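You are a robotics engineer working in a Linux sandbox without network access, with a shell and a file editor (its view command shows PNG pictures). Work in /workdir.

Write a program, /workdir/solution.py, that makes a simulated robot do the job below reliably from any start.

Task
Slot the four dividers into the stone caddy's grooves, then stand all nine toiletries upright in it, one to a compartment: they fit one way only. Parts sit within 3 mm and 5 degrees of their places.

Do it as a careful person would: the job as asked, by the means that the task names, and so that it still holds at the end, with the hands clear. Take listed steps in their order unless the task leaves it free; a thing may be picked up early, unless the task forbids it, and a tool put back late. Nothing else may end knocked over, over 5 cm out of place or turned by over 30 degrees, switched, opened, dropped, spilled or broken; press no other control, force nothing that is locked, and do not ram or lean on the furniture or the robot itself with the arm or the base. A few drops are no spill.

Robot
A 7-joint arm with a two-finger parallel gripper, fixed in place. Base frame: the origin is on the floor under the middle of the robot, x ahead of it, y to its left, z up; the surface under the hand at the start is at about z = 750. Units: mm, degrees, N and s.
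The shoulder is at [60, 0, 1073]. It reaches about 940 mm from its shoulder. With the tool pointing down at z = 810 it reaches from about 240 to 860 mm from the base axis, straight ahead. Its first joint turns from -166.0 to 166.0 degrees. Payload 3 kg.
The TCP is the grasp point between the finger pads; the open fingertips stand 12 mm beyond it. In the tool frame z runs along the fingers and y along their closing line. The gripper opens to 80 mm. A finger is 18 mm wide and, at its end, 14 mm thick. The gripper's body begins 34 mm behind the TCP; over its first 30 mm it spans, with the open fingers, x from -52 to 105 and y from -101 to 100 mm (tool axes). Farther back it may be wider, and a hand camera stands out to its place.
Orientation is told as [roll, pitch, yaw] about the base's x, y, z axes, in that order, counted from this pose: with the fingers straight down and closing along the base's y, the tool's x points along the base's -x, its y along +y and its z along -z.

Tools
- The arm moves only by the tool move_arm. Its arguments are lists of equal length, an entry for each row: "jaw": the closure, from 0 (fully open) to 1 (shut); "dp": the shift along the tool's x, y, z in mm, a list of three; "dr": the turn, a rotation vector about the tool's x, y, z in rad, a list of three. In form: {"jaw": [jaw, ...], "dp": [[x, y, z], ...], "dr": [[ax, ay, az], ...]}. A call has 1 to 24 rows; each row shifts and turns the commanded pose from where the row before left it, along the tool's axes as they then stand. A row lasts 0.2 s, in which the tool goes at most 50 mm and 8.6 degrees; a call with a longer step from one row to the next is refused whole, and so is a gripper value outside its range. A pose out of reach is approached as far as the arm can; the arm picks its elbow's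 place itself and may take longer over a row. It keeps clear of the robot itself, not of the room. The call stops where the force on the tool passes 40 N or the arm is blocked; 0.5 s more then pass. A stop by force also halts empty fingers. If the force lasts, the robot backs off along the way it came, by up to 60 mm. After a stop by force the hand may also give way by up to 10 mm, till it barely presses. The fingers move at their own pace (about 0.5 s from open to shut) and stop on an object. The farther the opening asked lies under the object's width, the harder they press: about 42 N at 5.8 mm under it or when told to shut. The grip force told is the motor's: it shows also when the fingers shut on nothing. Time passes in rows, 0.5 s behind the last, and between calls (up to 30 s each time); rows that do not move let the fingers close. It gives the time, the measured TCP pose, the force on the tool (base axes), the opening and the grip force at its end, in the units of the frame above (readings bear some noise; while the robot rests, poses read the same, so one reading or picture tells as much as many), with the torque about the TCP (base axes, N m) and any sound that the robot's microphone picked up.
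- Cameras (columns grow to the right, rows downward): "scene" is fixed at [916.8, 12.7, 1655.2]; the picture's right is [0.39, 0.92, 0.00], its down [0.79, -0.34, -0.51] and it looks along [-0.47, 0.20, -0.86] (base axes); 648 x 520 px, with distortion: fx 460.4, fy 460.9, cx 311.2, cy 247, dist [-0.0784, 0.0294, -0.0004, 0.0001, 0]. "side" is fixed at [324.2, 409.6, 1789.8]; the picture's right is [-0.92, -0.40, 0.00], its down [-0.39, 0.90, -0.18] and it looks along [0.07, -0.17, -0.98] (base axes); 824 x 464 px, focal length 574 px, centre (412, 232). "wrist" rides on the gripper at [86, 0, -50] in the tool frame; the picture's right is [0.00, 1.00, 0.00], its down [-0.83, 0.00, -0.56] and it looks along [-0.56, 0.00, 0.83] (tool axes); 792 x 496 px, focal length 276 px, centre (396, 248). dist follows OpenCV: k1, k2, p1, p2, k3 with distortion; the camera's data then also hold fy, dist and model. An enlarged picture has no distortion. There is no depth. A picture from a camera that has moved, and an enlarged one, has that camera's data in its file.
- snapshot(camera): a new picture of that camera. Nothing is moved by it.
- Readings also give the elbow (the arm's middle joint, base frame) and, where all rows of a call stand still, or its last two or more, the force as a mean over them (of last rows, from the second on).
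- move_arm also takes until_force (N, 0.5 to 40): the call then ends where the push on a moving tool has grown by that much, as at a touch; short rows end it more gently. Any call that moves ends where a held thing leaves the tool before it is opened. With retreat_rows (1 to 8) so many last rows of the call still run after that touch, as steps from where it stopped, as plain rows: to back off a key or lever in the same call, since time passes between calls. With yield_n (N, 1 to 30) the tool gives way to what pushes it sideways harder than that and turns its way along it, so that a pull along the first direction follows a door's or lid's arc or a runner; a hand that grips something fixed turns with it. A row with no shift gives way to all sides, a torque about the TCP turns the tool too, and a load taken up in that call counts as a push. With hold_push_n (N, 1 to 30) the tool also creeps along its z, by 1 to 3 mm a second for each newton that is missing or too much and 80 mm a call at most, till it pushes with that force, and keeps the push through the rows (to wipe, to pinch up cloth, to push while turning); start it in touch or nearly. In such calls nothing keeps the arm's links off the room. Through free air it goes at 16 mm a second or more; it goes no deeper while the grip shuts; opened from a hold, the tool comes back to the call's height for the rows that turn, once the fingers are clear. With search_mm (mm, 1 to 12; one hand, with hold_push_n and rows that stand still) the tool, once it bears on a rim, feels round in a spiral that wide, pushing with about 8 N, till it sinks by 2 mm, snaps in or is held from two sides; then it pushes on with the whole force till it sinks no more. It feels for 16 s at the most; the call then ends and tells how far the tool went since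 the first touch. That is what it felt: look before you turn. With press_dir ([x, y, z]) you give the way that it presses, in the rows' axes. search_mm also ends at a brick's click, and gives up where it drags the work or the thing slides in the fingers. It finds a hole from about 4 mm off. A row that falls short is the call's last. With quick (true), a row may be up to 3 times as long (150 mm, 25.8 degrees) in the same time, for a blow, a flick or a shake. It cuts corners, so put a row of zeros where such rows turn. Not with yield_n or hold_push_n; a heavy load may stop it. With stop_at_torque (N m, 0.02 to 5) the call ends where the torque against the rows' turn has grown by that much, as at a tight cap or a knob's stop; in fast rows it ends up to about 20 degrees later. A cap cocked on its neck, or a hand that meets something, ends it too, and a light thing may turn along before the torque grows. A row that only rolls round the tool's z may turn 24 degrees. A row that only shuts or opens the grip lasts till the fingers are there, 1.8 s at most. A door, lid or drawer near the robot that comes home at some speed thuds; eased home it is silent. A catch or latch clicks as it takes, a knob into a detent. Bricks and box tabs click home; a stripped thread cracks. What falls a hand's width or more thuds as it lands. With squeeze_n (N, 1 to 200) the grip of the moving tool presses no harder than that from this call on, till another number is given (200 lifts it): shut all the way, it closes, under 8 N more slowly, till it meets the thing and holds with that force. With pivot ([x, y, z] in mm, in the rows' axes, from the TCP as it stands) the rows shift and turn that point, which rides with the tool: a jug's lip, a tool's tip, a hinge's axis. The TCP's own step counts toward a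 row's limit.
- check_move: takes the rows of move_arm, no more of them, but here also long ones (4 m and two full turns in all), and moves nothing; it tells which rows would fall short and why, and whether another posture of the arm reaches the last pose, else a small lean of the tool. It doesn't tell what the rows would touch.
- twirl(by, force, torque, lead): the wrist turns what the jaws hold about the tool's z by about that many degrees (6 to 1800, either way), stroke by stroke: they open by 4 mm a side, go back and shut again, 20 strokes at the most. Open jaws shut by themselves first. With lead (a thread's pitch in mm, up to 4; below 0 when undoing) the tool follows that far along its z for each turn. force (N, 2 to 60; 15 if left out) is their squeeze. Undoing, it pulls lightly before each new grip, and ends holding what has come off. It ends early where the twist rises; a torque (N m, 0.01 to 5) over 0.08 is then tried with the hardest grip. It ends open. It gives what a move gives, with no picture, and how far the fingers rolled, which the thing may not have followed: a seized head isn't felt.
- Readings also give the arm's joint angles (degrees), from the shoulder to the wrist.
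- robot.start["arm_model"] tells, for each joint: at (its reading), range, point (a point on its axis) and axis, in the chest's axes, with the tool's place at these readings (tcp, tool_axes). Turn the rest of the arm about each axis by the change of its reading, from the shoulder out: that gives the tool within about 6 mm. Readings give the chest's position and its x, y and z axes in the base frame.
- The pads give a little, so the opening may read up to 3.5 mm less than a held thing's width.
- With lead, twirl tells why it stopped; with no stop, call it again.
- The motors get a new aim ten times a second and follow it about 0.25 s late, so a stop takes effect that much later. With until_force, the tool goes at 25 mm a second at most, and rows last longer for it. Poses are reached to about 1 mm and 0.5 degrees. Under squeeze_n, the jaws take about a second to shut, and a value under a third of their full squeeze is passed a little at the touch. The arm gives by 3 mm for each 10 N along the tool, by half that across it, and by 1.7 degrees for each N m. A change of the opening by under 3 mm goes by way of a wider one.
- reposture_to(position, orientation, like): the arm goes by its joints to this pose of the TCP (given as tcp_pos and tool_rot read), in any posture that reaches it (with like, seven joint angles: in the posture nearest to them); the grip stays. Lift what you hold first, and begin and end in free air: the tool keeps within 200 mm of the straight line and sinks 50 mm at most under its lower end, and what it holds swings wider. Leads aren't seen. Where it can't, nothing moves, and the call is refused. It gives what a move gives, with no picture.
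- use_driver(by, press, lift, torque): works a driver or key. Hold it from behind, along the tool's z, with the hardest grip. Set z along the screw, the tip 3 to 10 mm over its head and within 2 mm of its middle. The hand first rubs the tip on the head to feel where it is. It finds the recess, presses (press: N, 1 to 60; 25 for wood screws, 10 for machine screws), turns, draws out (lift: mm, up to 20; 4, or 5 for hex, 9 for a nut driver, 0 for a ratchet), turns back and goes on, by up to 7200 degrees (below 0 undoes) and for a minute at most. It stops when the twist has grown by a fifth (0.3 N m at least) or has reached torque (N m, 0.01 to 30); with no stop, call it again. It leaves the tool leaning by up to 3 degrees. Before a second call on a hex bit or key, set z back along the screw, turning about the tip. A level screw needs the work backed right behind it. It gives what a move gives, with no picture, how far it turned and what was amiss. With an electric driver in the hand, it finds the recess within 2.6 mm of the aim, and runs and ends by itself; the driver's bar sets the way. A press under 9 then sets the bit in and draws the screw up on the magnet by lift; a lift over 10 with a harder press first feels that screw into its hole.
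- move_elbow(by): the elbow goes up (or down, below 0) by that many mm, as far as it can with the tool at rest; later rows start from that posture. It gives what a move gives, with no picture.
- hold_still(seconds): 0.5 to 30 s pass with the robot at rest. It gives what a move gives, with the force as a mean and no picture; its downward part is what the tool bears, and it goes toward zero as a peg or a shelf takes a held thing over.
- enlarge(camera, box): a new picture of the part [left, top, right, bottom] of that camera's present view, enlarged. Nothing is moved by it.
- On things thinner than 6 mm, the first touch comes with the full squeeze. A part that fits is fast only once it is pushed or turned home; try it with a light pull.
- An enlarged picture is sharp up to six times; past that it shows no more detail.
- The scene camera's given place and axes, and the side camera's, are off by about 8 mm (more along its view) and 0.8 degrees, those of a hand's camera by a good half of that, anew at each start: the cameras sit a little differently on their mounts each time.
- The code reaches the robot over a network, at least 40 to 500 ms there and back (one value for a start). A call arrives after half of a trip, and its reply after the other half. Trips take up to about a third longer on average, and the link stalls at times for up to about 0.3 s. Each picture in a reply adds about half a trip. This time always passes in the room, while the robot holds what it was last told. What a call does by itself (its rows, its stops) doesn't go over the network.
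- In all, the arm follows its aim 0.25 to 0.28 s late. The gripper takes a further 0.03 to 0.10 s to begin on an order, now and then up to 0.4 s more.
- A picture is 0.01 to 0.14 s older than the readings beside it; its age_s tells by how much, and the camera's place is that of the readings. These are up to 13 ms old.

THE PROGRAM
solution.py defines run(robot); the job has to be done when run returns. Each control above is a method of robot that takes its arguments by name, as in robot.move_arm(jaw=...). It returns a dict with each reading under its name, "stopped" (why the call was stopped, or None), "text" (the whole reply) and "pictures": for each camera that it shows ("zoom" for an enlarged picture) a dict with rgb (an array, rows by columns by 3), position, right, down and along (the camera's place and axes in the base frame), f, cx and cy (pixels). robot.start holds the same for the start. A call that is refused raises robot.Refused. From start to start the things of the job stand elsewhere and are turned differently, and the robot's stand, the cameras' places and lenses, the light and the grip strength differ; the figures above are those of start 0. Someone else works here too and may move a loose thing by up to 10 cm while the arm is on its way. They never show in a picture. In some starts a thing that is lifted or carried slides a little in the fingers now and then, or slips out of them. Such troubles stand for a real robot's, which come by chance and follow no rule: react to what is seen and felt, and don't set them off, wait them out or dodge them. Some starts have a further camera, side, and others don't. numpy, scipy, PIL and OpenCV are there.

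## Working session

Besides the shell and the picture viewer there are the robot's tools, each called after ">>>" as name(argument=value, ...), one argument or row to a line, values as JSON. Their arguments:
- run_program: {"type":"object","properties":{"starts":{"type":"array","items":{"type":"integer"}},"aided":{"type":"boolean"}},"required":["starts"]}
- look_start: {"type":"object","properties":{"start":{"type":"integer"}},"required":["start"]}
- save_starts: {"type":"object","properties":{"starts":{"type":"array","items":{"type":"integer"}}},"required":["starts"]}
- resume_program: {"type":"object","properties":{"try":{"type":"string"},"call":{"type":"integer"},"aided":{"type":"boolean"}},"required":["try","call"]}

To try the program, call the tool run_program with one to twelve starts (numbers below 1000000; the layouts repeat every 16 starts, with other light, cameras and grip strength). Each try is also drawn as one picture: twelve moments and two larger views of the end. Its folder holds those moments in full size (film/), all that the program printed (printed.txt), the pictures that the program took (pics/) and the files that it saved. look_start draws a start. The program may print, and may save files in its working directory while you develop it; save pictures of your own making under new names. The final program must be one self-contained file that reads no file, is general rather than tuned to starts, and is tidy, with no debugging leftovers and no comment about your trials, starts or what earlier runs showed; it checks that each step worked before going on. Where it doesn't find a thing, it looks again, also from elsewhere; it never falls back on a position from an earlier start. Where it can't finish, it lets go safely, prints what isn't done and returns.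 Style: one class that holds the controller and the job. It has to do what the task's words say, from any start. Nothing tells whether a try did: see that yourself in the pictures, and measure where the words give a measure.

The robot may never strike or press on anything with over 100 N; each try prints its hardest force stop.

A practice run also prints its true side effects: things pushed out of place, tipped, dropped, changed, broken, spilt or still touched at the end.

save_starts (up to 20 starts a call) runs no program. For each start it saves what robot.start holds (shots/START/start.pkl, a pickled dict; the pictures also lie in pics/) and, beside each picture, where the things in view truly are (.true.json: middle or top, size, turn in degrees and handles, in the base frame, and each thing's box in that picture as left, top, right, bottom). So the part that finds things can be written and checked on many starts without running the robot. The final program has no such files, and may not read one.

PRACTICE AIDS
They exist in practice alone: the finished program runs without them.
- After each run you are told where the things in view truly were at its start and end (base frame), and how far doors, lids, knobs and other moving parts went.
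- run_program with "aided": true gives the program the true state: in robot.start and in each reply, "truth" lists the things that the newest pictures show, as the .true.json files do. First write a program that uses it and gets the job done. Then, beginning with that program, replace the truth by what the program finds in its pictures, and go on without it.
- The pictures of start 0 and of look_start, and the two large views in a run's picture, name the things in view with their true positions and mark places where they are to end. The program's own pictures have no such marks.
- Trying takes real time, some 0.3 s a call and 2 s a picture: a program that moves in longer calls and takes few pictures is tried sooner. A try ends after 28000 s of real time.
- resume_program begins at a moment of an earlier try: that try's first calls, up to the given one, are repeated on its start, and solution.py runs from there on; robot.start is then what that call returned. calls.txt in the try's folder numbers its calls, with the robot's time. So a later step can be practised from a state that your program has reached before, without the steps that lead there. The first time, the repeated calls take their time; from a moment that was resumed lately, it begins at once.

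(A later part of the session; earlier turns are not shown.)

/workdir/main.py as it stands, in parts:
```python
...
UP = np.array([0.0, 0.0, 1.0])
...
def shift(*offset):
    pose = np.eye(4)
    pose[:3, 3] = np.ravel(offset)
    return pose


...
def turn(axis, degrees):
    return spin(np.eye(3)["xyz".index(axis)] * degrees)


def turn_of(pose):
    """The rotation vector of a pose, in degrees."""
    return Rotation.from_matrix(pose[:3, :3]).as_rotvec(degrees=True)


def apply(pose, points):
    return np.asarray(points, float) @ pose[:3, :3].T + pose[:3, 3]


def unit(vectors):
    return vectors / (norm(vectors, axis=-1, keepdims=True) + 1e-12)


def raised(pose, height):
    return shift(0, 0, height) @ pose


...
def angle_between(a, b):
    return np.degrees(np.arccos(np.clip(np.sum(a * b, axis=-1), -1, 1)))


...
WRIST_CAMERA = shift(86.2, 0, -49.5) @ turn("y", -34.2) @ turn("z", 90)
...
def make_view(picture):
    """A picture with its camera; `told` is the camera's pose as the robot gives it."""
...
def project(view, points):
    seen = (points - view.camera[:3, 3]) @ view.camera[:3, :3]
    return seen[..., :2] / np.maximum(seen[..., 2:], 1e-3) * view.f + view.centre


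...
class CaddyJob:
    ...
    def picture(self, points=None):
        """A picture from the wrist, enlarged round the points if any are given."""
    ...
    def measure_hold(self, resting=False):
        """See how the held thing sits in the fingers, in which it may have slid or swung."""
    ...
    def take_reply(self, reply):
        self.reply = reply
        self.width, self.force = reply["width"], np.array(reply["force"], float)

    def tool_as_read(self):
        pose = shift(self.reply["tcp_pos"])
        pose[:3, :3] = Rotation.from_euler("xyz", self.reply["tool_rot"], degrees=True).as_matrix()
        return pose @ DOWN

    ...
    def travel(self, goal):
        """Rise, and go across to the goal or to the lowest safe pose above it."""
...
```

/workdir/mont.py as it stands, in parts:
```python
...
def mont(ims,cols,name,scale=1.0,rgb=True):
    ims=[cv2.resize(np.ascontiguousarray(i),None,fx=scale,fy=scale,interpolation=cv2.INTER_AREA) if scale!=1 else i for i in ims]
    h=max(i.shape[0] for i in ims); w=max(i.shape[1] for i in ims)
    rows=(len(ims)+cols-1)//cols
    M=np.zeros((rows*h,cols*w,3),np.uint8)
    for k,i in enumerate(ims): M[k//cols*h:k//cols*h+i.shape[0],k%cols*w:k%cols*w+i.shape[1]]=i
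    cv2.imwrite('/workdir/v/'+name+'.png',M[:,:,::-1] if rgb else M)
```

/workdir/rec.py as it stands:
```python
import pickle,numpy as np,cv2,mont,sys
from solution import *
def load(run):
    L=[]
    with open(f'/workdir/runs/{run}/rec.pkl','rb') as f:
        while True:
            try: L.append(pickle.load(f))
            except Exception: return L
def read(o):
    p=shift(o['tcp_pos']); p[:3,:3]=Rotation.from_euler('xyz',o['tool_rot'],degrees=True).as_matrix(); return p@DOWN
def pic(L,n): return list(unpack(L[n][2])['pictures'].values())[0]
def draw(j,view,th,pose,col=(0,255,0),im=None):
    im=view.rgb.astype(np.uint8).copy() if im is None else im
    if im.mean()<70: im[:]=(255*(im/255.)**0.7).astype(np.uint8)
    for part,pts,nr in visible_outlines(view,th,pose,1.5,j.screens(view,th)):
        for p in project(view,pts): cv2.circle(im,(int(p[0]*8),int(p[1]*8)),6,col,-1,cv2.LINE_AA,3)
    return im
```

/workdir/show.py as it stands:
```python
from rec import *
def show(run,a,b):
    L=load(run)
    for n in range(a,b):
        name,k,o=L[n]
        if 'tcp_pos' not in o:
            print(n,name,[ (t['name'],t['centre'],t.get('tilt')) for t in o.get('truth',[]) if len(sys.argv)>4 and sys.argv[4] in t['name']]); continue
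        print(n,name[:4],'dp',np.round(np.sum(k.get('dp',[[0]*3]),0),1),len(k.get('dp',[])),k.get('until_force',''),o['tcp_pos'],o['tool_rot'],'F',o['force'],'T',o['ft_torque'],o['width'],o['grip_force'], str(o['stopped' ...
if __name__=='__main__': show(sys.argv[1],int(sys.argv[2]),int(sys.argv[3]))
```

```bash
cd /workdir && cut -c1-175 runs/008_start10/out.txt | grep -v "^      " | grep -v "refit .* divider 0\.[0-3]" | grep -v survey | sed -n '1,135p'
```

```text
#14 p7 t35 calib 7 0.22 [-0.8  3.7  7.2] [745.9 378.  757.9] -44.96
#33 p16 t74 MOVE long divider to [ 0.  9. 10.] cost 3.7 tilt 10/10 w 4 tcp [ 0. -0. 26.]
#35 p17 t78   refit long divider 0.56 [  91.5 -121.8    0. ] tilt 0.0 yaw 180.0 ERR [-5.5  6.2 -1.1] ttilt 0
#35 p17 t78 MOVE long divider to [ 0.  9. 10.] cost 3.8 tilt 10/10 w 4 tcp [ 0.  0. 26.]
#37 p18 t82   refit long divider 0.60 [  99.8 -122.1    0. ] tilt 0.0 yaw 179.9 ERR [ 0.2  0.1 -1.1] ttilt 0
#37 p18 t82 MOVE long divider to [ 0.  9. 10.] cost 3.8 tilt 10/10 w 4 tcp [-0.  0. 26.]
#39 p19 t85   refit long divider 0.63 [ 100.2 -121.9    0. ] tilt 0.0 yaw 180.0 ERR [ 0.6 -0.  -1.1] ttilt 0
#44 p20 t97   hold 0.52 d [-0.3  0.2  0. ] [ 0.  -0.  -0.1] w 3.4  179.8 ERR [ 0.1 -0.4 -0.1] ttilt 1 
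#48 p21 t109   hold 0.78 d [-0.   0.   0.2] [ 0.  -0.1  0.1] w 3.4  -0.2 ERR [-0.6 -0.3  0.4] ttilt 0 | 0.78 0.52 [-1.5 -0.  -2.7] [  0.  -18.9   0.2]
#53 p22 t118   lower left -1.5 F [-3.8 -1.2  4.6] T [0.04, 0.09, -0.06]
#57 p23 t125   refit long divider 0.93 [-0.1  9.3 10. ] tilt 0.0 yaw 0.1 ERR [-0.6 -0.3 -1.1] ttilt 0
#57 p23 t125 MOVE long divider to [  0. -35.  10.] cost 4.0 tilt 0/0 w 4 tcp [14. -0. 26.]
#59 p24 t128   refit long divider 0.69 [-100.4 -164.3    0. ] tilt 0.0 yaw -0.0 ERR [-0.2 -0.3 -1.1] ttilt 0
#64 p25 t141   hold 0.75 d [0.3 0.2 0. ] [-0.1 -0.   0. ] w 3.5  -0.1 ERR [-0.7 -0.2 -0.7] ttilt 0 
#67 p26 t147   hold 0.77 d [-0.   0.   0.3] [ 0. -0. -0.] w 3.5  -0.0 ERR [ 0.1 -0.7 -1.2] ttilt 0 | 0.77 0.72 [-0.7  0.   2.2] [ 0.  -0.9 -0. ]
#72 p27 t155   lower left -1.5 F [-1.1  0.8  3.1] T [0.18, 0.19, 0.03]
#76 p28 t162   refit long divider 0.93 [ -1.3 -35.5  10. ] tilt 0.0 yaw -0.0 ERR [-1.2  0.9 -1.1] ttilt 0
#76 p28 t162 MOVE short divider to [39. -0. 10.] cost 2.5 tilt 0/0 w 4 tcp [-14.  -0.  26.]
#78 p29 t165   refit short divider 0.67 [  99.4 -164.3    0. ] tilt 0.0 yaw 179.9 ERR [-0.9 -0.5 -1.1] ttilt 180
#83 p30 t177   hold 0.60 d [-1.   0.2  0.2] [0.1 0.1 0. ] w 3.7  180.0 ERR [-0.6 -0.1 -0.1] ttilt 180 
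#86 p31 t185   hold 0.74 d [-0.2 -0.   0.4] [-0.  -0.1 -0. ] w 3.7  90.2 ERR [-0.1 -0.2 -0.5] ttilt 179 | 0.74 0.71 [-1.  -0.   1.6] [ 0.1 -1.1  0. ]
   #91 STOP stopped in row 4: touch F [-0.7, -0.1, -0.5] w 3.7
   #93 STOP stopped in row 5: touch F [0.1, -0.1, 1.3] w 3.7
   #95 STOP stopped in row 3: touch F [0.4, -2.8, 2.5] w 3.7
   #97 STOP stopped in row 3: touch F [-0.3, -1.2, 2.1] w 3.7
#97 p32 t202   lower left 18.4 F [-0.6 -0.6  1.9] T [0.15, -0.13, 0.04]
#100 p33 t207   hold 0.62 d [-0.4  0.1  0.6] [ 0.   0.2 -0.2] w 3.7  89.8 ERR [ 0.1  0.  -3.3] ttilt 173 | 0.62 0.63 [-1.   0.1 -1.3] [-0.  -2.5 -0.3]
   #105 STOP stopped in row 8: touch F [0.0, -0.7, 2.3] w 3.7
   #107 STOP stopped in row 3: touch F [-0.7, -0.5, 0.4] w 3.7
#107 p34 t218   lower left 16.6 F [-0.6 -0.1 -0.4] T [0.03, 0.05, 0.0]
#110 p35 t222   hold 0.61 d [-0.2 -0.   0.4] [0.1 0.1 0. ] w 3.7  90.3 ERR [-0.2  0.3 -4.2] ttilt 172 | 0.61 0.68 [-0.7  0.  -1.8] [ 0.  -2.8 -0. ]
   #115 STOP stopped in row 8: touch F [0.9, 0.3, 1.3] w 3.7
   #117 STOP stopped in row 4: touch F [0.5, -0.3, -0.2] w 3.7
#117 p36 t233   lower left 16.1 F [ 0.7 -0.1 -0.5] T [-0.06, 0.02, 0.05]
#120 p37 t238   hold 0.66 d [-0.1 -0.   0.2] [ 0.  -0.2  0. ] w 3.7  89.8 ERR [ 0.1  0.5 -4.4] ttilt 172 | 0.66 0.70 [-1.3 -0.  -1.2] [-0.  -4.2  0. ]
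   #125 STOP stopped in row 7: touch F [-2.3, 0.2, 0.3] w 3.7
   #127 STOP stopped in row 4: touch F [-0.3, 0.7, 1.5] w 3.7
   #129 STOP stopped in row 3: touch F [-3.2, 0.6, 1.7] w 3.7
   #131 STOP stopped in row 3: touch F [0.1, 0.6, 1.2] w 3.7
   #133 STOP stopped in row 3: touch F [0.8, 0.9, 1.3] w 3.7
   #135 STOP stopped in row 3: touch F [-0.2, 0.2, 0.8] w 3.7
#136 p38 t264   lower left 15.6 F [ 0.8  1.1 -2.6] T [0.04, -0.03, -0.08]
#139 p39 t268   hold 0.66 d [-0.1 -0.1  0.2] [ 0.  -0.1  0.1] w 3.7  90.1 ERR [-0.4  0.4 -4.3] ttilt 172 | 0.66 0.71 [-1.2 -0.  -1.6] [-0.1 -4.2  0. ]
   #144 STOP stopped in row 7: touch F [-1.9, -0.8, 1.1] w 3.7
   #146 STOP stopped in row 3: touch F [-3.9, 0.6, 1.8] w 3.7
   #148 STOP stopped in row 3: touch F [-0.8, -1.0, 0.4] w 3.7
#148 p40 t283   lower left 16.4 F [-0.8 -0.5  0.2] T [0.01, -0.02, -0.01]
Setback: the short divider doesn't go into its place.
   #149 STOP stopped in row 2: touch F [-1.6, 0.0, 0.6] w 3.7
#159 p44 t303 MOVE short divider to [39. -0. 10.] cost 1.9 tilt 10/7 w 4 tcp [-14.   0.  26.]
#161 p45 t308   refit short divider 0.83 [39.4  1.6 27.6] tilt 3.1 yaw 89.9 ERR [ 1.1  1.  -2.6] ttilt 172
#166 p46 t319   hold 0.47 d [-0.5  0.2  0. ] [-0.  -0.1  0. ] w 3.6  89.9 ERR [-0.1  0.2 -2.6] ttilt 172 
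#169 p47 t324   hold 0.44 d [0.3 0.  0.9] [-0.1  0.2 -0. ] w 3.6  90.4 ERR [-0.5  0.4 -3.5] ttilt 176 | 0.44 0.53 [17.3  0.  -0.7] [ 0.  -2.5 -0. ]
   #174 STOP stopped in row 7: touch F [-0.6, -0.8, 1.3] w 3.6
   #176 STOP stopped in row 4: touch F [-1.0, 0.6, 1.2] w 3.5
   #178 STOP stopped in row 3: touch F [-0.9, 0.0, 0.7] w 3.5
#178 p48 t338   lower left 14.7 F [-0.8  0.4  2.2] T [-0.06, 0.03, 0.02]
#181 p49 t342   hold 0.42 d [-0.1  0.   0.3] [-0.  -0.1  0. ] w 3.4  89.9 ERR [-0.4 -0.7 -5. ] ttilt 173 | 0.42 0.50 [-3.6 -0.2 -1.8] [ 0.4 -8.5  0.1]
   #186 STOP stopped in row 7: touch F [-1.9, -0.4, 0.2] w 3.5
   #188 STOP stopped in row 3: touch F [-1.6, -1.0, 0.2] w 3.3
   #190 STOP stopped in row 4: touch F [0.2, 0.5, 1.1] w 3.9
   #192 STOP stopped in row 3: touch F [-1.8, -0.7, 1.2] w 3.9
   #194 STOP stopped in row 4: touch F [-3.5, -3.0, 2.2] w 3.9
   #196 STOP stopped in row 3: touch F [-1.1, -1.0, 1.8] w 3.7
#196 p50 t367   lower left 15.2 F [-1.2  0.   2.3] T [0.01, -0.01, 0.0]
#199 p51 t371   hold 0.64 d [-2.5 -0.1 -2.2] [ 0.1 -6.2  0.1] w 3.7  90.0 ERR [-0.5  0.4 -2.7] ttilt 173 | 0.41 0.64 [-2.5 -0.1 -2.2] [ 0.1 -6.2  0.1]
#202 p52 t376   hold 0.63 d [0.  0.  0.1] [-0.   0.1 -0. ] w 3.7  90.1 ERR [ 0.3 -0.2 -3.2] ttilt 179 | 0.63 0.67 [-1.4  0.   0.5] [ 0.1 -2.9  0. ]
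#207 p53 t384   lower left -1.5 F [2.4 2.6 1.3] T [-0.08, 0.08, 0.01]
#211 p54 t391   refit short divider 0.79 [38.9  0.1 10. ] tilt 0.0 yaw 90.0 ERR [-0.6 -0.4 -1.1] ttilt 180
#211 p54 t391 MOVE short divider to [-25.  -0.  10.] cost 6.3 tilt 10/10 w 4 tcp [28.  0. 26.]
#213 p55 t396   refit short divider 0.67 [-100.3 -121.8    0. ] tilt 0.0 yaw 0.0 ERR [-0.2 -0.3 -1.1] ttilt 180
   #217 STOP stopped in row 1: the force on the tool passed its limit at 40 N (the readings are from after the stop) F [0.4, -0.5, 0.9] w 3.5
#218 p56 t408   hold 0.56 d [ 0.7  0.3 -0. ] [-0.1 -0.  -0.1] w 3.5  0.0 ERR [-1.5  0.6  0.1] ttilt 180 
#221 p57 t415   hold 0.65 d [ 0.1 -0.   0.1] [ 0.1 -0.  -0. ] w 3.5  89.9 ERR [-0.4 -1.3  0.3] ttilt 180 | 0.65 0.65 [-0.3 -0.   4.4] [ 0.2 -0.1 -0. ]
   #226 STOP stopped in row 4: touch F [0.4, -0.7, 2.6] w 3.5
   #228 STOP stopped in row 4: touch F [0.2, 1.0, 1.0] w 3.5
   #229 STOP stopped in row 4: touch F [-0.6, 0.7, 1.5] w 3.5
   #231 STOP stopped in row 3: touch F [0.2, -0.5, 1.0] w 3.5
   #233 STOP stopped in row 4: touch F [-0.5, -0.5, 1.9] w 3.5
   #235 STOP stopped in row 3: touch F [-4.8, -4.1, 2.7] w 3.5
#236 p58 t440   lower left 23.6 F [-0.6 -1.7 -0.3] T [-0.02, 0.0, -0.03]
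#239 p59 t444   hold 0.78 d [ 3.5 -0.1  4.5] [0.1 8.2 0.2] w 3.5  90.0 ERR [ 0.7 -0.3 -1.8] ttilt 172 | 0.59 0.78 [ 3.5 -0.1  4.5] [0.1 8.2 0.2]
#242 p60 t449   hold 0.58 d [ 0.1 -0.  -0.2] [ 0.  -0.1 -0. ] w 3.5  90.0 ERR [ 0.2 -0.7 -0.3] ttilt 180 | 0.58 0.39 [-2.   0.2 -3.9] [-0.1 -7.7 -0.1]
#247 p61 t457   lower left -1.5 F [-0.6 -0.5  5.3] T [0.09, -0.09, 0.0]
#251 p62 t464   refit short divider 0.72 [-24.7  -1.9  10. ] tilt 0.0 yaw 90.0 ERR [-2.  -1.9 -1.2] ttilt 180
#251 p62 t464 MOVE cold cream jar to [ 7. 38. 10.] cost 7.1 tilt 10/10 w 51 tcp [ 0.  0. 48.]
#253 p63 t468   refit cold cream jar 0.84 [ 229.2 -115.9   -0. ] tilt 0.0 yaw 42.4 ERR [ 0.1  0.1 -1.2] ttilt 0
#258 p64 t479   hold 0.62 d [-0.8 -0.2 -1.2] [ 0.4 -0.4  1. ] w 49.5  41.2 ERR [ 0.  -0.5 -1.4] ttilt 0 
#261 p65 t486   hold 0.67 d [ 0.7 -0.1 -1.1] [0.1 0.2 0.1] w 49.5  60.1 ERR [ 0.  -0.6 -0.7] ttilt 0 | 0.67 0.62 [ 0.6 -0.1 -1.2] [ 0.2 -0.4  1.4]
#266 p66 t495   lower left -1.5 F [-1.3  1.2  3.5] T [-0.02, 0.04, 0.0]
#270 p67 t501   refit cold cream jar 0.62 [ 7.2 37.6 10. ] tilt 0.0 yaw 59.0 ERR [ 0.5 -0.4 -1.1] ttilt 0
#270 p67 t501 MOVE lip balm to [ 57. -51.  10.] cost 0.0 tilt 0/0 w 25 tcp [-0.  0. 52.]
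#273 p68 t509   refit lip balm 0.79 [-212.9 -133.    -0. ] tilt 0.0 yaw 37.6 ERR [ 0.2  0.4 -1.1] ttilt 0
#278 p69 t520   hold 0.51 d [ 0.   0.4 -1.6] [-0.2  0.8 -0.1] w 23.8  37.8 ERR [ 0.1  0.7 -1. ] ttilt 0 
#281 p70 t527   hold 0.56 d [ 0.5 -0.   0. ] [-0.1  1.2 -0. ] w 23.8  15.0 ERR [ 0.2  0.2 -1.5] ttilt 1 | 0.56 0.59 [ 0.5 -0.1  0.1] [-0.   1.5  0.1]
#286 p71 t536   lower left -1.5 F [ 0.  -1.5  3.1] T [0.0, 0.11, 0.0]
#290 p72 t543   refit lip balm 0.34 [ 59.  -49.1  10. ] tilt 0.0 yaw 23.4 ERR [-0.1 -0.4 -1.2] ttilt 0
#290 p72 t543 MOVE soap carton to [57. 38. 10.] cost 12.7 tilt 20/20 w 29 tcp [ 0. -7. 68.]
#292 p73 t548   refit soap carton 0.93 [-224.8   36.1   -0. ] tilt 0.0 yaw 62.2 ERR [-0.7 -0.5 -1.1] ttilt 0
#297 p74 t559   hold 0.60 d [-0.6 -0.1 -0.6] [ 0.3 -0.1 -0.6] w 28.8  62.5 ERR [ 0.  -0.4 -3.2] ttilt 0 
#300 p75 t567   hold 0.91 d [-0.8 -0.2 -2. ] [ 0.2 -0.   0.4] w 28.8  -0.3 ERR [ 0.3  0.6 -1. ] ttilt 0 | 0.91 0.91 [-0.7 -0.2 -2.1] [0.2 0.1 0.4]
#305 p76 t577   lower left -1.5 F [ 0.6 -0.6  4. ] T [0.07, 0.12, 0.01]
#309 p77 t584   refit soap carton 0.84 [56.9 38.1 10. ] tilt 0.0 yaw -0.3 ERR [ 0.1 -0.2 -1.2] ttilt 0
#309 p77 t584 MOVE cotton bud box to [-50.  38.  10.] cost 15.0 tilt 30/30 w 43 tcp [-0.  7. 78.]
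#312 p78 t591   refit cotton bud box 0.93 [351.8 -99.9  -9. ] tilt 0.0 yaw 102.9 ERR [ 0.2 -0.3 -1.1] ttilt 0
#317 p79 t601   hold 0.89 d [ 0.2 -0.5  0.4] [ 0.4 -0.1 -0.8] w 42.2  103.5 ERR [ 0.1  0.1 -0.6] ttilt 1 
#320 p80 t610   hold 0.83 d [ 0.1 -0.1  0. ] [0.2 0.1 0.5] w 42.2  179.5 ERR [-0.   0.2 -1.3] ttilt 0 | 0.83 0.87 [ 0.1 -0.2 -0. ] [0.3 0.1 0.6]
#325 p81 t621   lower left -1.5 F [-3.5  0.6  6. ] T [-0.08, 0.1, -0.02]
#329 p82 t627   refit cotton bud box 0.90 [-49.3  38.2  10.1] tilt 0.0 yaw 179.7 ERR [-0.1 -0.  -1.1] ttilt 0
#329 p82 t627 MOVE nail polish to [205.5  -6.5   0. ] cost 36.9 tilt 45/45 w 15 tcp [ 0. -0. 73.]
#333 p83 t639   refit nail polish 0.78 [218.2  45.1   0. ] tilt 0.0 yaw 71.7 ERR [ 0.1 -0.2 -1.1] ttilt 0
#338 p84 t649   hold 0.27 d [-1.8  1.7 -0.5] [-0.2 -0.7 -1. ] w 14.3  72.7 ERR [-0.9 -1.5 -3.2] ttilt 0 
#341 p85 t655   hold 0.59 d [ 1.4 -1.3  0.3] [-0.1  0.6  1.3] w 14.3  43.9 ERR [ 0.2  0.  -2.4] ttilt 1 | 0.59 0.62 [ 1.8 -1.4 -0.1] [-0.1  0.4  1.4]
#346 p86 t663   lower left -1.5 F [ 0.5 -0.3 -0.2] T [0.0, -0.02, -0.04]
#350 p87 t669 MOVE nail polish to [ 57. -13.  10.] cost 20.0 tilt 30/30 w 15 tcp [-0. -0. 73.]
#354 p88 t679   refit nail polish 0.84 [205.8  -4.5   0. ] tilt 0.0 yaw 45.1 ERR [-0.7  0.4 -1.1] ttilt 0
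#359 p89 t689   hold 0.53 d [ 0.9  0.9 -1.5] [-0.6  0.5 -0.1] w 14.5  45.5 ERR [-0.4  0.6 -1.1] ttilt 0 
#362 p90 t697   hold 0.58 d [ 0.6 -0.5 -0.7] [0.5 0.1 0.3] w 14.5  -0.2 ERR [-0.6  0.2 -1.1] ttilt 0 | 0.58 0.57 [ 0.3 -0.4 -0.5] [ 0.6 -1.1  0.5]
#367 p91 t707   lower left -1.5 F [-0.6 -0.4  0.9] T [0.0, 0.01, 0.02]
#371 p92 t713   refit nail polish 0.77 [ 56.1 -14.8  10. ] tilt 0.0 yaw -0.5 ERR [-0.9 -0.1 -1.1] ttilt 0
#371 p92 t713 MOVE scent bottle to [-50. -51.  10.] cost 0.3 tilt 0/0 w 18 tcp [-0. -0. 78.]
#373 p93 t718   refit scent bottle 0.66 [-264.   -59.3   -0. ] tilt 0.0 yaw 115.7 ERR [ 0.2 -0.3 -1.1] ttilt 0
#378 p94 t728   hold 0.61 d [0.9 0.2 0.3] [-0.  -0.2 -0.3] w 17.3  115.8 ERR [-0.1 -0.  -0.6] ttilt 0 
#381 p95 t736   hold 0.55 d [ 0.  -0.   0.1] [ 0.  -0.1 -0.3] w 17.3  -179.9 ERR [-0.5  0.1 -0.6] ttilt 0 | 0.55 0.53 [-0.  -0.1 -0.1] [ 0.1 -0.3 -0.3]
#386 p96 t747   lower left -1.5 F [ 0.  -0.3  2.1] T [-0.03, -0.06, 0.03]
#390 p97 t754   refit scent bottle 0.44 [-50.3 -51.6  10. ] tilt 0.0 yaw 178.1 ERR [-0.2  0.1 -1.1] ttilt 0
#390 p97 t754 MOVE rose water bottle to [-250.9 -118.9    0. ] cost 26.2 tilt 38/38 w 20 tcp [  0.   0. 100.]
#394 p98 t766   refit rose water bottle 0.46 [-77.5 136.   -9. ] tilt 0.0 yaw 162.5 ERR [ 0.1 -0.  -1.1] ttilt 0
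#399 p99 t775   hold 0.16 d [0. 0. 0.] [-0. -0.  0.] w 19.2  162.5 ERR [ 0.1 -0.  -1.1] ttilt 0 
#402 p100 t783   hold 0.52 d [  2.5  -7.4 -18.4] [ 4.2 -3.4  3.6] w 19.2  164.3 ERR [-4.7 -1.5 15.8] ttilt 0 | 0.15 0.52 [  2.5  -7.4 -18.4] [ 4.2 -3.4  3.6]
#405 p101 t791   hold 0.46 d [ 0.4 -0.9  0. ] [0.6 0.2 0.2] w 19.2  45.6 ERR [ 2.3  5.9 16. ] ttilt 6 | 0.46 0.49 [-7.5  0.9  5.7] [-0.1 -5.  -1.6]
   #407 STOP stopped in row 7: touch F [-0.2, 0.6, -0.4] w 19.2
#410 p102 t801   hold 0.27 d [-1.4  0.5 -0. ] [ 1.2 -0.4 -1.9] w 19.2  47.0 ERR [ 2.3  6.5 14.2] ttilt 6 | 0.27 0.31 [-8.3  3.8  4.5] [ 0.3 -5.9 -4.6]
   #412 STOP stopped in row 2: touch F [-0.3, -0.9, -0.3] w 19.2
#415 p103 t808   hold 0.34 d [-0.6 -0.3  0.6] [ 0.4  0.2 -0.3] w 19.2  45.4 ERR [ 2.3  7.2 13.7] ttilt 7 | 0.34 0.34 [-6.9  1.9  5. ] [-0.3 -5.2 -2.3]
```

```bash
cd /workdir && python - <<'E'
import pickle,numpy as np,mont
from rec import *
ims=[]
for s in range(16):
    d=pickle.load(open(f'shots/{s}/start.pkl','rb'))
    import json,glob
    T=json.load(open(glob.glob(f'shots/{s}/**/*scene.true.json',recursive=True)[0]))
    T=T['things'] if isinstance(T,dict) else T
    c=[t for t in T if 'caddy' in t['name']][0]
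    C=shift(c['centre'])@turn('z',c['yaw'])
    p=d['pictures']['scene']
    l=apply(inv(C),p['position'])
    s2=d['pictures'].get('side')
    print(s,c['centre'],c['yaw'],'scene in caddy',l,'tilt %.0f'%angle_between(unit(l),UP),'f %.0f'%p['f'],p['rgb'].shape, 'side',apply(inv(C),s2['position']) if s2 else None,'robot',apply(inv(C),[0,0,779])[:2])
    if s in (0,2,7,10): ims.append(p['rgb'])
mont.mont(ims,2,'scenes',1)
E
```

```text
Traceback (most recent call last):
  File "<stdin>", line 9, in <module>
IndexError: list index out of range
```

View /workdir/v/scenes.png

```text
The path /workdir/v/scenes.png does not exist. Please provide a valid path.
```

```bash
cd /workdir && find shots/0 -type f | head -20; ls pics | head
```

```text
shots/0/start.pkl
shots/0/pics/000_wrist.true.json
shots/0/pics/000_scene.png
shots/0/pics/000_side.true.json
shots/0/pics/000_wrist.json
shots/0/pics/000_scene.json
shots/0/pics/000_scene.true.json
shots/0/pics/000_wrist.png
shots/0/pics/000_side.json
shots/0/pics/000_side.png
```

```bash
cd /workdir && head -c 600 shots/0/pics/000_scene.true.json; echo; python - <<'E'
import pickle,numpy as np,mont
from rec import *
import json,glob
ims=[]
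for s in range(16):
    d=pickle.load(open(f'shots/{s}/start.pkl','rb'))
    T=[]
    for f in glob.glob(f'shots/{s}/pics/*.true.json'):
        t=json.load(open(f)); T+=t['things'] if isinstance(t,dict) else t
    c=[t for t in T if 'caddy' in t['name']]
    p=d['pictures']['scene']
    if s in (0,2,7,10): ims.append(p['rgb'])
    if not c: print(s,'no caddy in view'); continue
    c=c[0]
    C=shift(c['centre'])@turn('z',c['yaw'])
    l=apply(inv(C),p['position'])
    s2=d['pictures'].get('side')
    print(s,c['centre'],c['yaw'],'scene in caddy',l,'tilt %.0f'%angle_between(unit(l),UP),'f %.0f'%p['f'],p['rgb'].shape, 'side',apply(inv(C),s2['position']) if s2 else None,'robot',apply(inv(C),[0,0,779])[:2])
mont.mont(ims,2,'scenes',1)
E
```

```text
{"time_s": 0.0, "things": [{"name": "long divider", "centre": [382.0, 227.0, 774.0], "size": [155.0, 4.0, 30.0], "yaw": -45.0, "tilt": 0, "foot_top_z": [759.0, 789.0], "box": [289, 192, 317, 251]}, {"name": "short divider", "centre": [524.0, 86.0, 774.0], "size": [139.0, 4.0, 30.0], "yaw": 135.0, "tilt": 180, "foot_top_z": [759.0, 789.0], "box": [250, 265, 281, 328]}, {"name": "long divider", "centre": [554.0, 115.0, 774.0], "size": [155.0, 4.0, 30.0], "yaw": 135.0, "tilt": 0, "foot_top_z": [759.0, 789.0], "box": [268, 268, 301, 338]}, {"name": "short divider", "centre": [412.0, 257.0, 774.0],
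0 no caddy in view
1 [640.0, 272.0, 779.0] -45.0 scene in caddy [ 596.5 -393.9  728.2] tilt 44 f 484 (520, 648, 3) side [  75.    55.2 1034.7] robot [-260.2 -644.9]
2 no caddy in view
3 no caddy in view
4 no caddy in view
5 [675.0, 237.0, 779.0] -45.0 scene in caddy [640.8 221.  691.6] tilt 44 f 477 (520, 648, 3) side [ -14.4 -270.1 1052.3] robot [-309.7 -644.9]
6 [605.0, 237.0, 779.0] -45.0 scene in caddy [115.5 491.1 833.6] tilt 31 f 588 (520, 648, 3) side [-175.9 -206.8 1051.5] robot [-260.2 -595.4]
7 [640.0, 343.0, 779.0] -45.0 scene in caddy [ 682.2 -481.8  628.8] tilt 53 f 618 (520, 648, 3) side [ 341.5 -142.   987. ] robot [-210.  -695.1]
8 [260.0, 645.0, 779.0] 0.0 scene in caddy [-718.6 -199.4  670.8] tilt 48 f 587 (520, 648, 3) side [-199.9  -31.1 1004.5] robot [-260. -645.]
9 [605.0, 308.0, 779.0] -45.0 scene in caddy [-602.9 -383.   719.4] tilt 45 f 598 (520, 648, 3) side [-55.2 -19.6 991.9] robot [-210.  -645.6]
10 no caddy in view
11 no caddy in view
12 no caddy in view
13 no caddy in view
14 no caddy in view
15 no caddy in view
```

View /workdir/v/scenes.png

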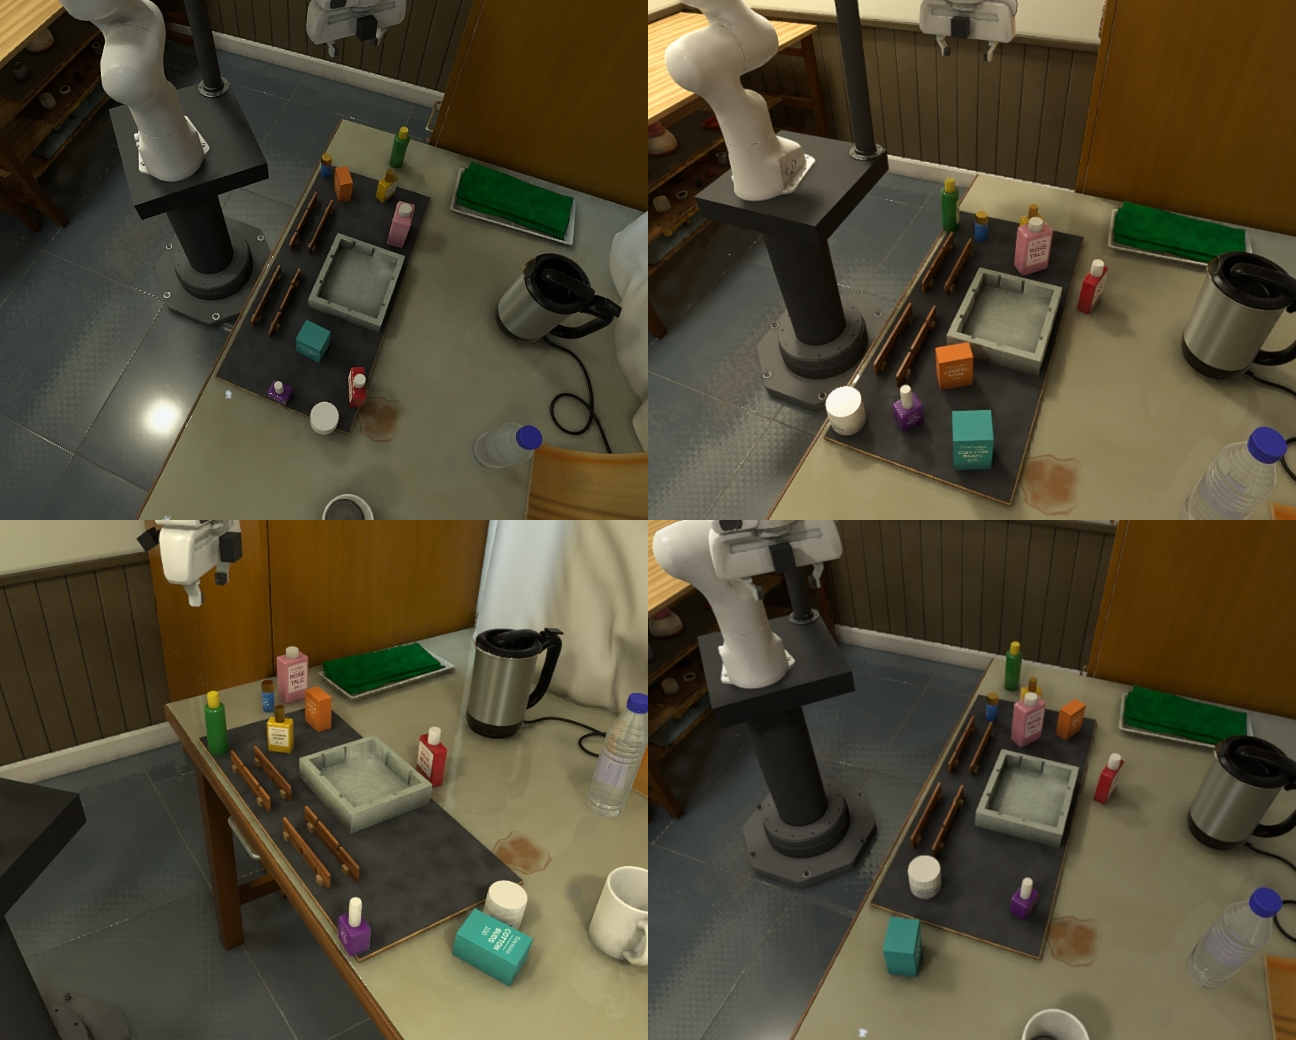

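```bash
cd /workdir && python - <<'E'
from rec import *
L=load('008_start2'); M=load('008_start10')
ims=[pic(L,n)['rgb'] for n in (39,52,116,298)]+[pic(M,402)['rgb'],pic(M,100)['rgb']]
ims=[(255*(i/255.)**0.75).astype(np.uint8) for i in ims]
mont.mont([i[:,140:650] for i in ims],3,'a',1)
E
```

```text
(no output)
```

View /workdir/v/a.png

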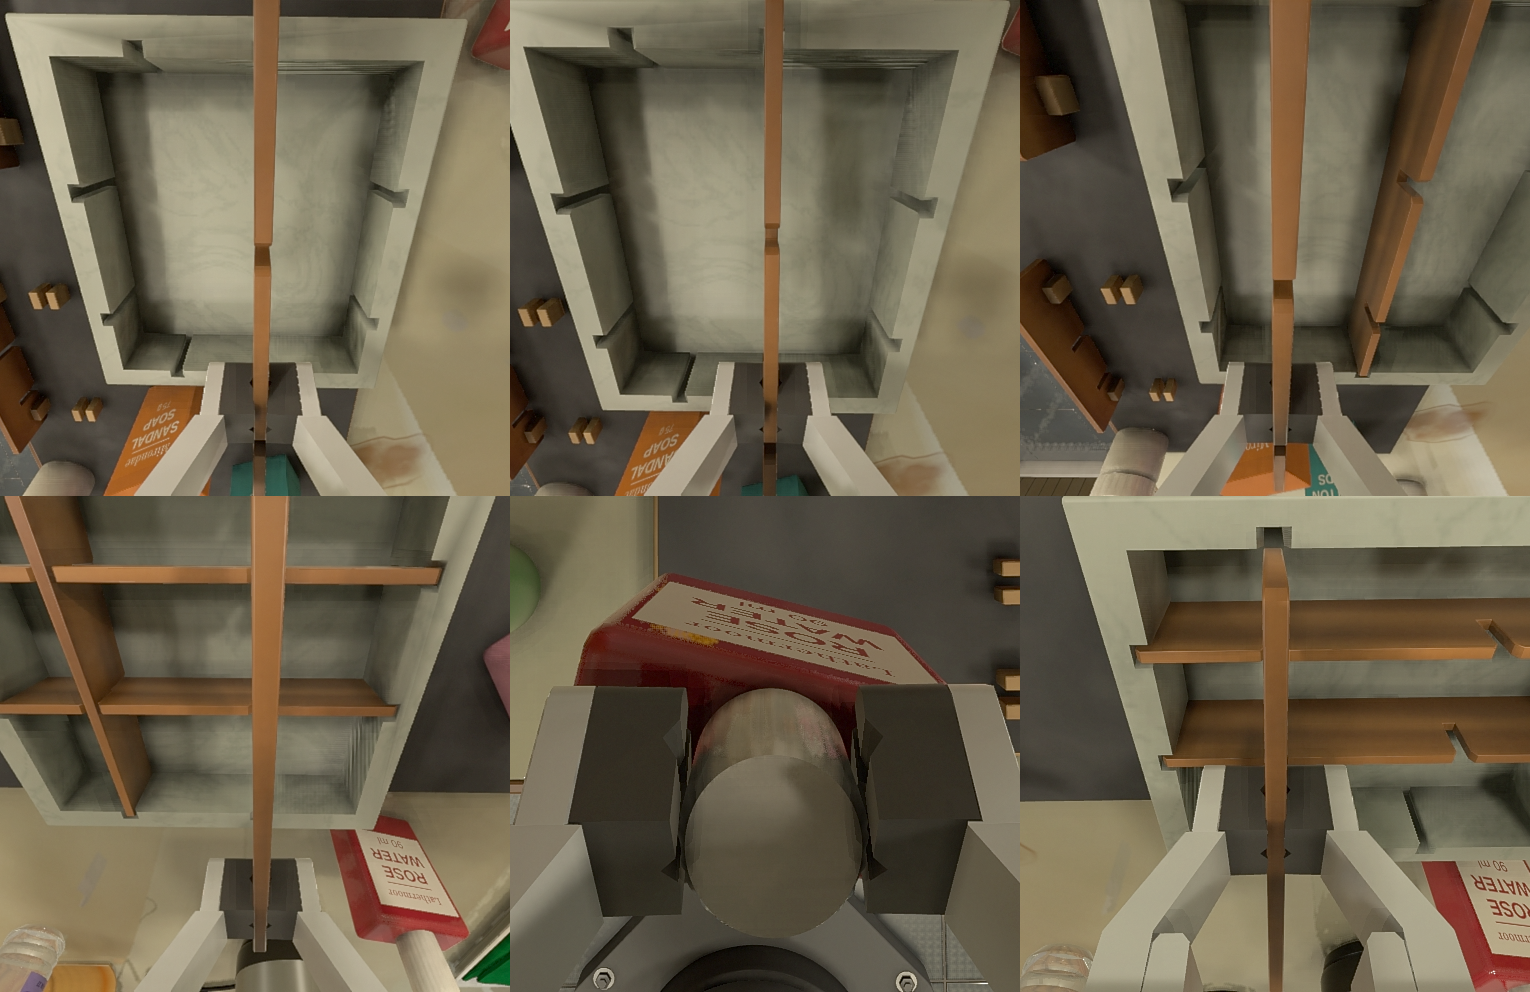

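```bash
cd /workdir && tail -22 sol_008.py | head -5; diff <(cat main.py dev_tail.py) sol_008.py | head; cat > exp1.py <<'E'

import types
class Exp(Dev):
    def grips(s, th):
        t, w, c = super().grips(th)
        if th.notches:
            off = np.abs((inv(th.pose) @ t)[:, 0, 3]); k = off < 1
            return t[k], w[k], c[k]
        return t, w, c
    def true_tool(s):
        p = s.robot.enlarge(camera='wrist', box=[300, 0, 500, 125])['pictures']['zoom']
        return make_view(p).told @ inv(WRIST_CAMERA)
    def raw(s, goal, still=2, step=4, **g):
        d = inv(s.cmd) @ goal; n = max(1, int(np.ceil(norm(d[:3, 3]) / step)))
        r = s.robot.move_arm(jaw=[s.jaw] * (n + still), dp=[(d[:3, 3] / n).tolist()] * n + [[0, 0, 0]] * still, dr=[(np.radians(turn_of(d)) / n).tolist()] * n + [[0, 0, 0]] * still, **g)
        s.take_reply(r); s.cmd = goal; return r
    def rel(s, tool):
        e = inv(s.target) @ tool @ s.hold
        return 'pos %s rot %s' % (np.array2string(e[:3, 3], precision=2), np.array2string(turn_of(e), precision=2))
    def ft(s):
        R = s.target[:3, :3]
        return 'F %s T %s' % (np.array2string((s.force - s.f0) @ R, precision=1), np.array2string((np.array(s.reply['ft_torque']) - s.t0) @ R, precision=2))
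    def scene(s):
        v = make_view(s.robot.start['pictures']['scene']); c = project(v, apply(s.caddy, (0, 0, 70)))
        s.robot.enlarge(camera='scene', box=[int(c[0] - 100), int(c[1] - 80), int(c[0] + 100), int(c[1] + 80)])
    def set_down(s, move):
        s.target = move.target
        s.travel(move.target @ inv(s.hold)); s.measure_hold(resting=True); s.scene()
        s.cmd = s.tool
        r = s.robot.hold_still(seconds=2); s.take_reply(r); print(r['text']); s.f0 = s.force; s.t0 = np.array(r['ft_torque'])
        for i in range(4):
            s.take_reply(s.robot.hold_still(seconds=0.5)); print('still', s.ft())
        for i in range(3):
            s.raw(s.cmd); print('still rows', s.ft())
        goal = raised(move.target, 33) @ inv(s.hold)
        s.raw(goal, 3, 10)
        for i in range(5):
            t = s.true_tool(); print('servo', s.rel(t), '| cmd', s.rel(s.cmd), '| read', s.rel(s.tool_as_read()))
            if i < 4: s.raw(goal @ inv(t) @ s.cmd)
        s.picture(); s.scene()
        for i in range(8):
            s.raw(raised(s.cmd, -2), 3); print('down', s.ft(), s.rel(s.true_tool()))
        mid = s.cmd
        for ax in (0, 1):
            for sg in (1, -1):
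                for i in range(1, 9):
                    s.raw(shift(s.target[:3, ax] * sg * 0.4 * i) @ mid, 3); f = (s.force - s.f0) @ s.target[:3, ax]
                    print('probe', ax, '%.1f' % (sg * 0.4 * i), s.ft(), s.rel(s.true_tool()))
                    if abs(f) > 4: break
                s.raw(mid)
        s.raw(raised(s.cmd, 16)); s.picture()
        raise SystemExit
Dev = Exp
E
cat sol_008.py exp1.py | sed 's/t, w, c = super().grips(th)/t, w, c = super().grips(th)/' > solution.py; echo "/workdir/runs/008_start2/rec.pkl 28" > resume.txt
```

```text
        return m, p
    def pick_up(s, m):
        a, b = m.thing.pose @ inv(m.hold), m.target @ inv(m.hold)
        s.say('MOVE', m.thing.name, 'to', apply(inv(s.caddy), m.target[:3, 3]), 'cost %.1f tilt %.0f/%.0f w %.0f' % (m.cost, angle_between(a[:3, 2], -UP), angle_between(b[:3, 2], -UP), m.width), 'tcp', inv(m.hold)[:3, 3])
        return super().pick_up(m)
```

>>> resume_program(
  try="008_start2",
  call=28,
  aided=true,
)

```text
start 2: the program ran to its end; ended at 178 s after 117 calls; force stops 0; side effects: cd soap is still touched; picture: runs/009_start2/film.png
truly, at the start (base frame, mm): long divider middle [210.0, 531.0, 774.0], turned 0.0 degrees; short divider middle [410.0, 531.0, 774.0], turned 180.0 degrees; long divider middle [410.0, 573.0, 774.0], turned -180.0 degrees; short divider middle [210.0, 573.0, 774.0], turned 0.0 degrees; cold cream jar middle [563.0, 528.0, 784.0], turned 64.0 degrees; lip balm middle [101.0, 582.0, 791.0], turned -79.0 degrees; soap carton middle [444.0, 650.0, 794.0], turned -148.0 degrees; cotton bud box middle [552.0, 715.0, 799.0], turned -158.0 degrees; nail polish middle [532.0, 612.0, 799.0], turned -126.0 degrees; scent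 bottle middle [75.0, 680.0, 804.0], turned 131.0 degrees; rose water bottle middle [202.0, 823.0, 801.0], turned -16.0 degrees; talc tin middle [151.0, 700.0, 816.0], turned 132.0 degrees; hair oil bottle middle [86.0, 509.0, 819.0], turned -153.0 degrees; right wardrobe door middle [-390.0, 744.0, 1231.0], turned to 0.0 degrees (shut 0.0, open 86.0)
truly, at the end (base frame, mm): long divider middle [210.0, 531.0, 774.0], turned 0.0 degrees; short divider middle [410.0, 531.0, 774.0], turned 180.0 degrees; long divider middle [410.0, 573.0, 774.0], turned 180.0 degrees; short divider middle [210.0, 573.0, 774.0], turned 0.0 degrees; cold cream jar middle [563.0, 528.0, 784.0], turned 63.0 degrees; lip balm middle [101.0, 582.0, 791.0], turned -79.0 degrees; soap carton middle [-47.0, 590.0, 818.0], turned -120.0 degrees; cotton bud box middle [552.0, 715.0, 799.0], turned -158.0 degrees; nail polish middle [532.0, 612.0, 799.0], turned -126.0 degrees; scent bottle middle [75.0, 680.0, 804.0], turned 131.0 degrees; rose water bottle middle [202.0, 823.0, 801.0], turned -16.0 degrees; talc tin middle [151.0, 700.0, 816.0], turned 132.0 degrees; hair oil bottle middle [86.0, 509.0, 819.0], turned -153.0 degrees; black work board middle [310.0, 645.0, 760.0], turned 0.0 degrees; stone caddy middle [310.0, 695.0, 779.0], turned 0.0 degrees; face cloth middle [-43.0, 974.0, 764.0], its own corners [[4.0, 839.0, 773.0], [-87.0, 841.0, 773.0], [-86.0, 1103.0, 770.0], [6.0, 1100.0, 767.0]], 36% lying open
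truly, parts that move: right wardrobe door turns from 0 (shut) to 86 (open) degrees: 0 at the start, 0 to 0 on the way, 0 at the end
Traceback (most recent call last):
calls 145 pics 66 sim 177.6 real 133 cpu 15
```

```bash
cd /workdir && sed -n '16,200p' runs/009_start2/out.txt | cut -c1-200 | grep -v "^probe" | head -60
```

```text
#28 p14 t56 MOVE soap carton to [-356.7 -104.7   -9. ] cost 2.5 tilt 0/0 w 51 tcp [-0. -0. 58.]
#30 p15 t74   refit soap carton 0.93 [133.8 -45.5   0. ] tilt 0.0 yaw 32.1 ERR [-0.2  0.3 -1.1] ttilt 0
#30 p15 t74   refit long divider 0.39 [  99.1 -122.6   -0. ] tilt 0.0 yaw -179.9 ERR [-0.7  0.1 -1.1] ttilt 0
#30 p15 t74   refit long divider 0.39 [-101.4 -164.8    0. ] tilt 0.0 yaw 0.2 ERR [-1.1 -0.7 -1.1] ttilt 0
#30 p15 t74   refit short divider 0.37 [  99.6 -160.    -0. ] tilt 0.0 yaw 179.9 ERR [-0.1  4.7 -1.1] ttilt 180
#35 p16 t83   hold 0.82 d [ 0.4 -0.4 -0.1] [ 0.4  0.  -0.2] w 50.8  32.4 ERR [-0.   0.5 -1.1] ttilt 0 
#38 p17 t90   hold 0.66 d [-0.  -0.1  0. ] [0.1 0.  0.2] w 50.8  59.7 ERR [ 0.3 -0.4 -1. ] ttilt 0 
time: 93.0
tcp_pos: [-45.9, 590.4, 896.1]
tool_rot: [0.4, 0.0, -120.2]
force: [-0.2, 0.1, -0.6]
mean force: [-0.13, -0.21, -0.77]
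ft_torque: [-0.01, 0.04, 0.0]
width: 50.8
grip_force: 22.9
joint angles: [55.9, 31.5, 46.9, 114.7, -31.6, 47.4, -118.9]
elbow: [130.6, 206.1, 1309.8]
chest position: [-0.0, -0.1, 1072.8]
chest axes: [[1.0, 0.0, 0.0], [0.0, 1.0, 0.0], [0.0, 0.0, 1.0]]
still F [-0.2 -0.1 -0.7] T [-0.03 -0.01  0.  ]
still F [-0.4 -0.7 -0.3] T [-0.04  0.    0.03]
still F [-1.1 -0.3  0.2] T [-0.04 -0.06  0.01]
still F [-0.7  0.8 -0.7] T [-0.04 -0.01  0.01]
still rows F [-0.5  0.1 -0.4] T [-0.01 -0.03  0.03]
still rows F [-0.3  0.2  0.7] T [-0.05 -0.04 -0.01]
still rows F [-1.  -1.  -0.6] T [-0.04 -0.07  0.01]
servo pos [-0.88 -0.45 32.16] rot [ 0.09 -0.1  -0.13] | cmd pos [-0.  0. 33.] rot [ 0. -0. -0.] | read pos [-0.82 -0.8  31.94] rot [ 0.06 -0.05 -0.16]
servo pos [ 0.43  0.88 32.96] rot [ 0.08 -0.1  -0.13] | cmd pos [ 0.88  0.46 33.84] rot [-0.09  0.1   0.13] | read pos [ 0.31  0.44 32.84] rot [ 0.06 -0.05 -0.16]
servo pos [-0.67 -0.25 32.27] rot [-0.29  0.23 -0.11] | cmd pos [ 0.46 -0.42 33.87] rot [-0.18  0.21  0.26] | read pos [-0.67 -0.59 32.64] rot [-0.34  0.25 -0.15]
servo pos [ 0.31 -0.53 33.18] rot [ 0.09 -0.09  0.4 ] | cmd pos [ 1.12 -0.17 34.61] rot [ 0.12 -0.03  0.36] | read pos [ 0.19 -0.55 33.34] rot [ 0.06 -0.05  0.34]
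servo pos [ 0.03  1.33 32.57] rot [ 0.1  -0.1  -0.11] | cmd pos [ 0.81  0.36 34.43] rot [ 0.03  0.06 -0.03] | read pos [ 0.09  1.23 32.44] rot [ 0.06 -0.05 -0.16]
down F [ 0.1  0.1 -0.2] T [-0.05 -0.03  0.02] pos [ 0.15  1.29 30.88] rot [ 0.09 -0.09 -0.11]
down F [ 0.4  0.1 -0.6] T [-0.01 -0.05 -0.01] pos [ 0.26  1.1  28.68] rot [ 0.08 -0.09 -0.1 ]
down F [-0.4 -0.8 -0.8] T [-0.05 -0.04  0.  ] pos [ 0.16  1.29 26.88] rot [ 0.1  -0.09 -0.1 ]
down F [ 0.3 -0.3  0.1] T [-0.03 -0.02  0.04] pos [ 0.24  1.31 25.48] rot [ 0.09 -0.09 -0.09]
down F [-0.1  0.1 -0.3] T [-0.09 -0.02  0.  ] pos [-0.39  0.52 23.26] rot [ 0.09 -0.11 -0.12]
down F [-0.2 -0.1 -0.1] T [-0.03 -0.04 -0.04] pos [-0.42  0.24 20.69] rot [ 0.08 -0.08 -0.1 ]
down F [-0.1 -0.3 -0.1] T [-0.05 -0.03 -0.02] pos [-0.02 -0.24 18.38] rot [ 0.07 -0.09 -0.1 ]
down F [-0.1  0.1  0. ] T [-0.04 -0.03  0.  ] pos [ 0.33  0.03 16.67] rot [ 0.1  -0.1  -0.11]
Traceback (most recent call last):
  File "solution.py", line 1512, in run
    try: Dev(p).run()
         ~~~~~~~~~~^^
  File "solution.py", line 1415, in run
    if all(self.put_away(thing) for thing in self.dividers):
       ~~~^^^^^^^^^^^^^^^^^^^^^^^^^^^^^^^^^^^^^^^^^^^^^^^^^
  File "solution.py", line 1415, in <genexpr>
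    if all(self.put_away(thing) for thing in self.dividers):
           ~~~~~~~~~~~~~^^^^^^^
  File "solution.py", line 1403, in put_away
    self.set_down(move)
    ~~~~~~~~~~~~~^^^^^^
  File "solution.py", line 1569, in set_down
    raise SystemExit
SystemExit
calls 145 pics 66 sim 177.6 real 133 cpu 15
```

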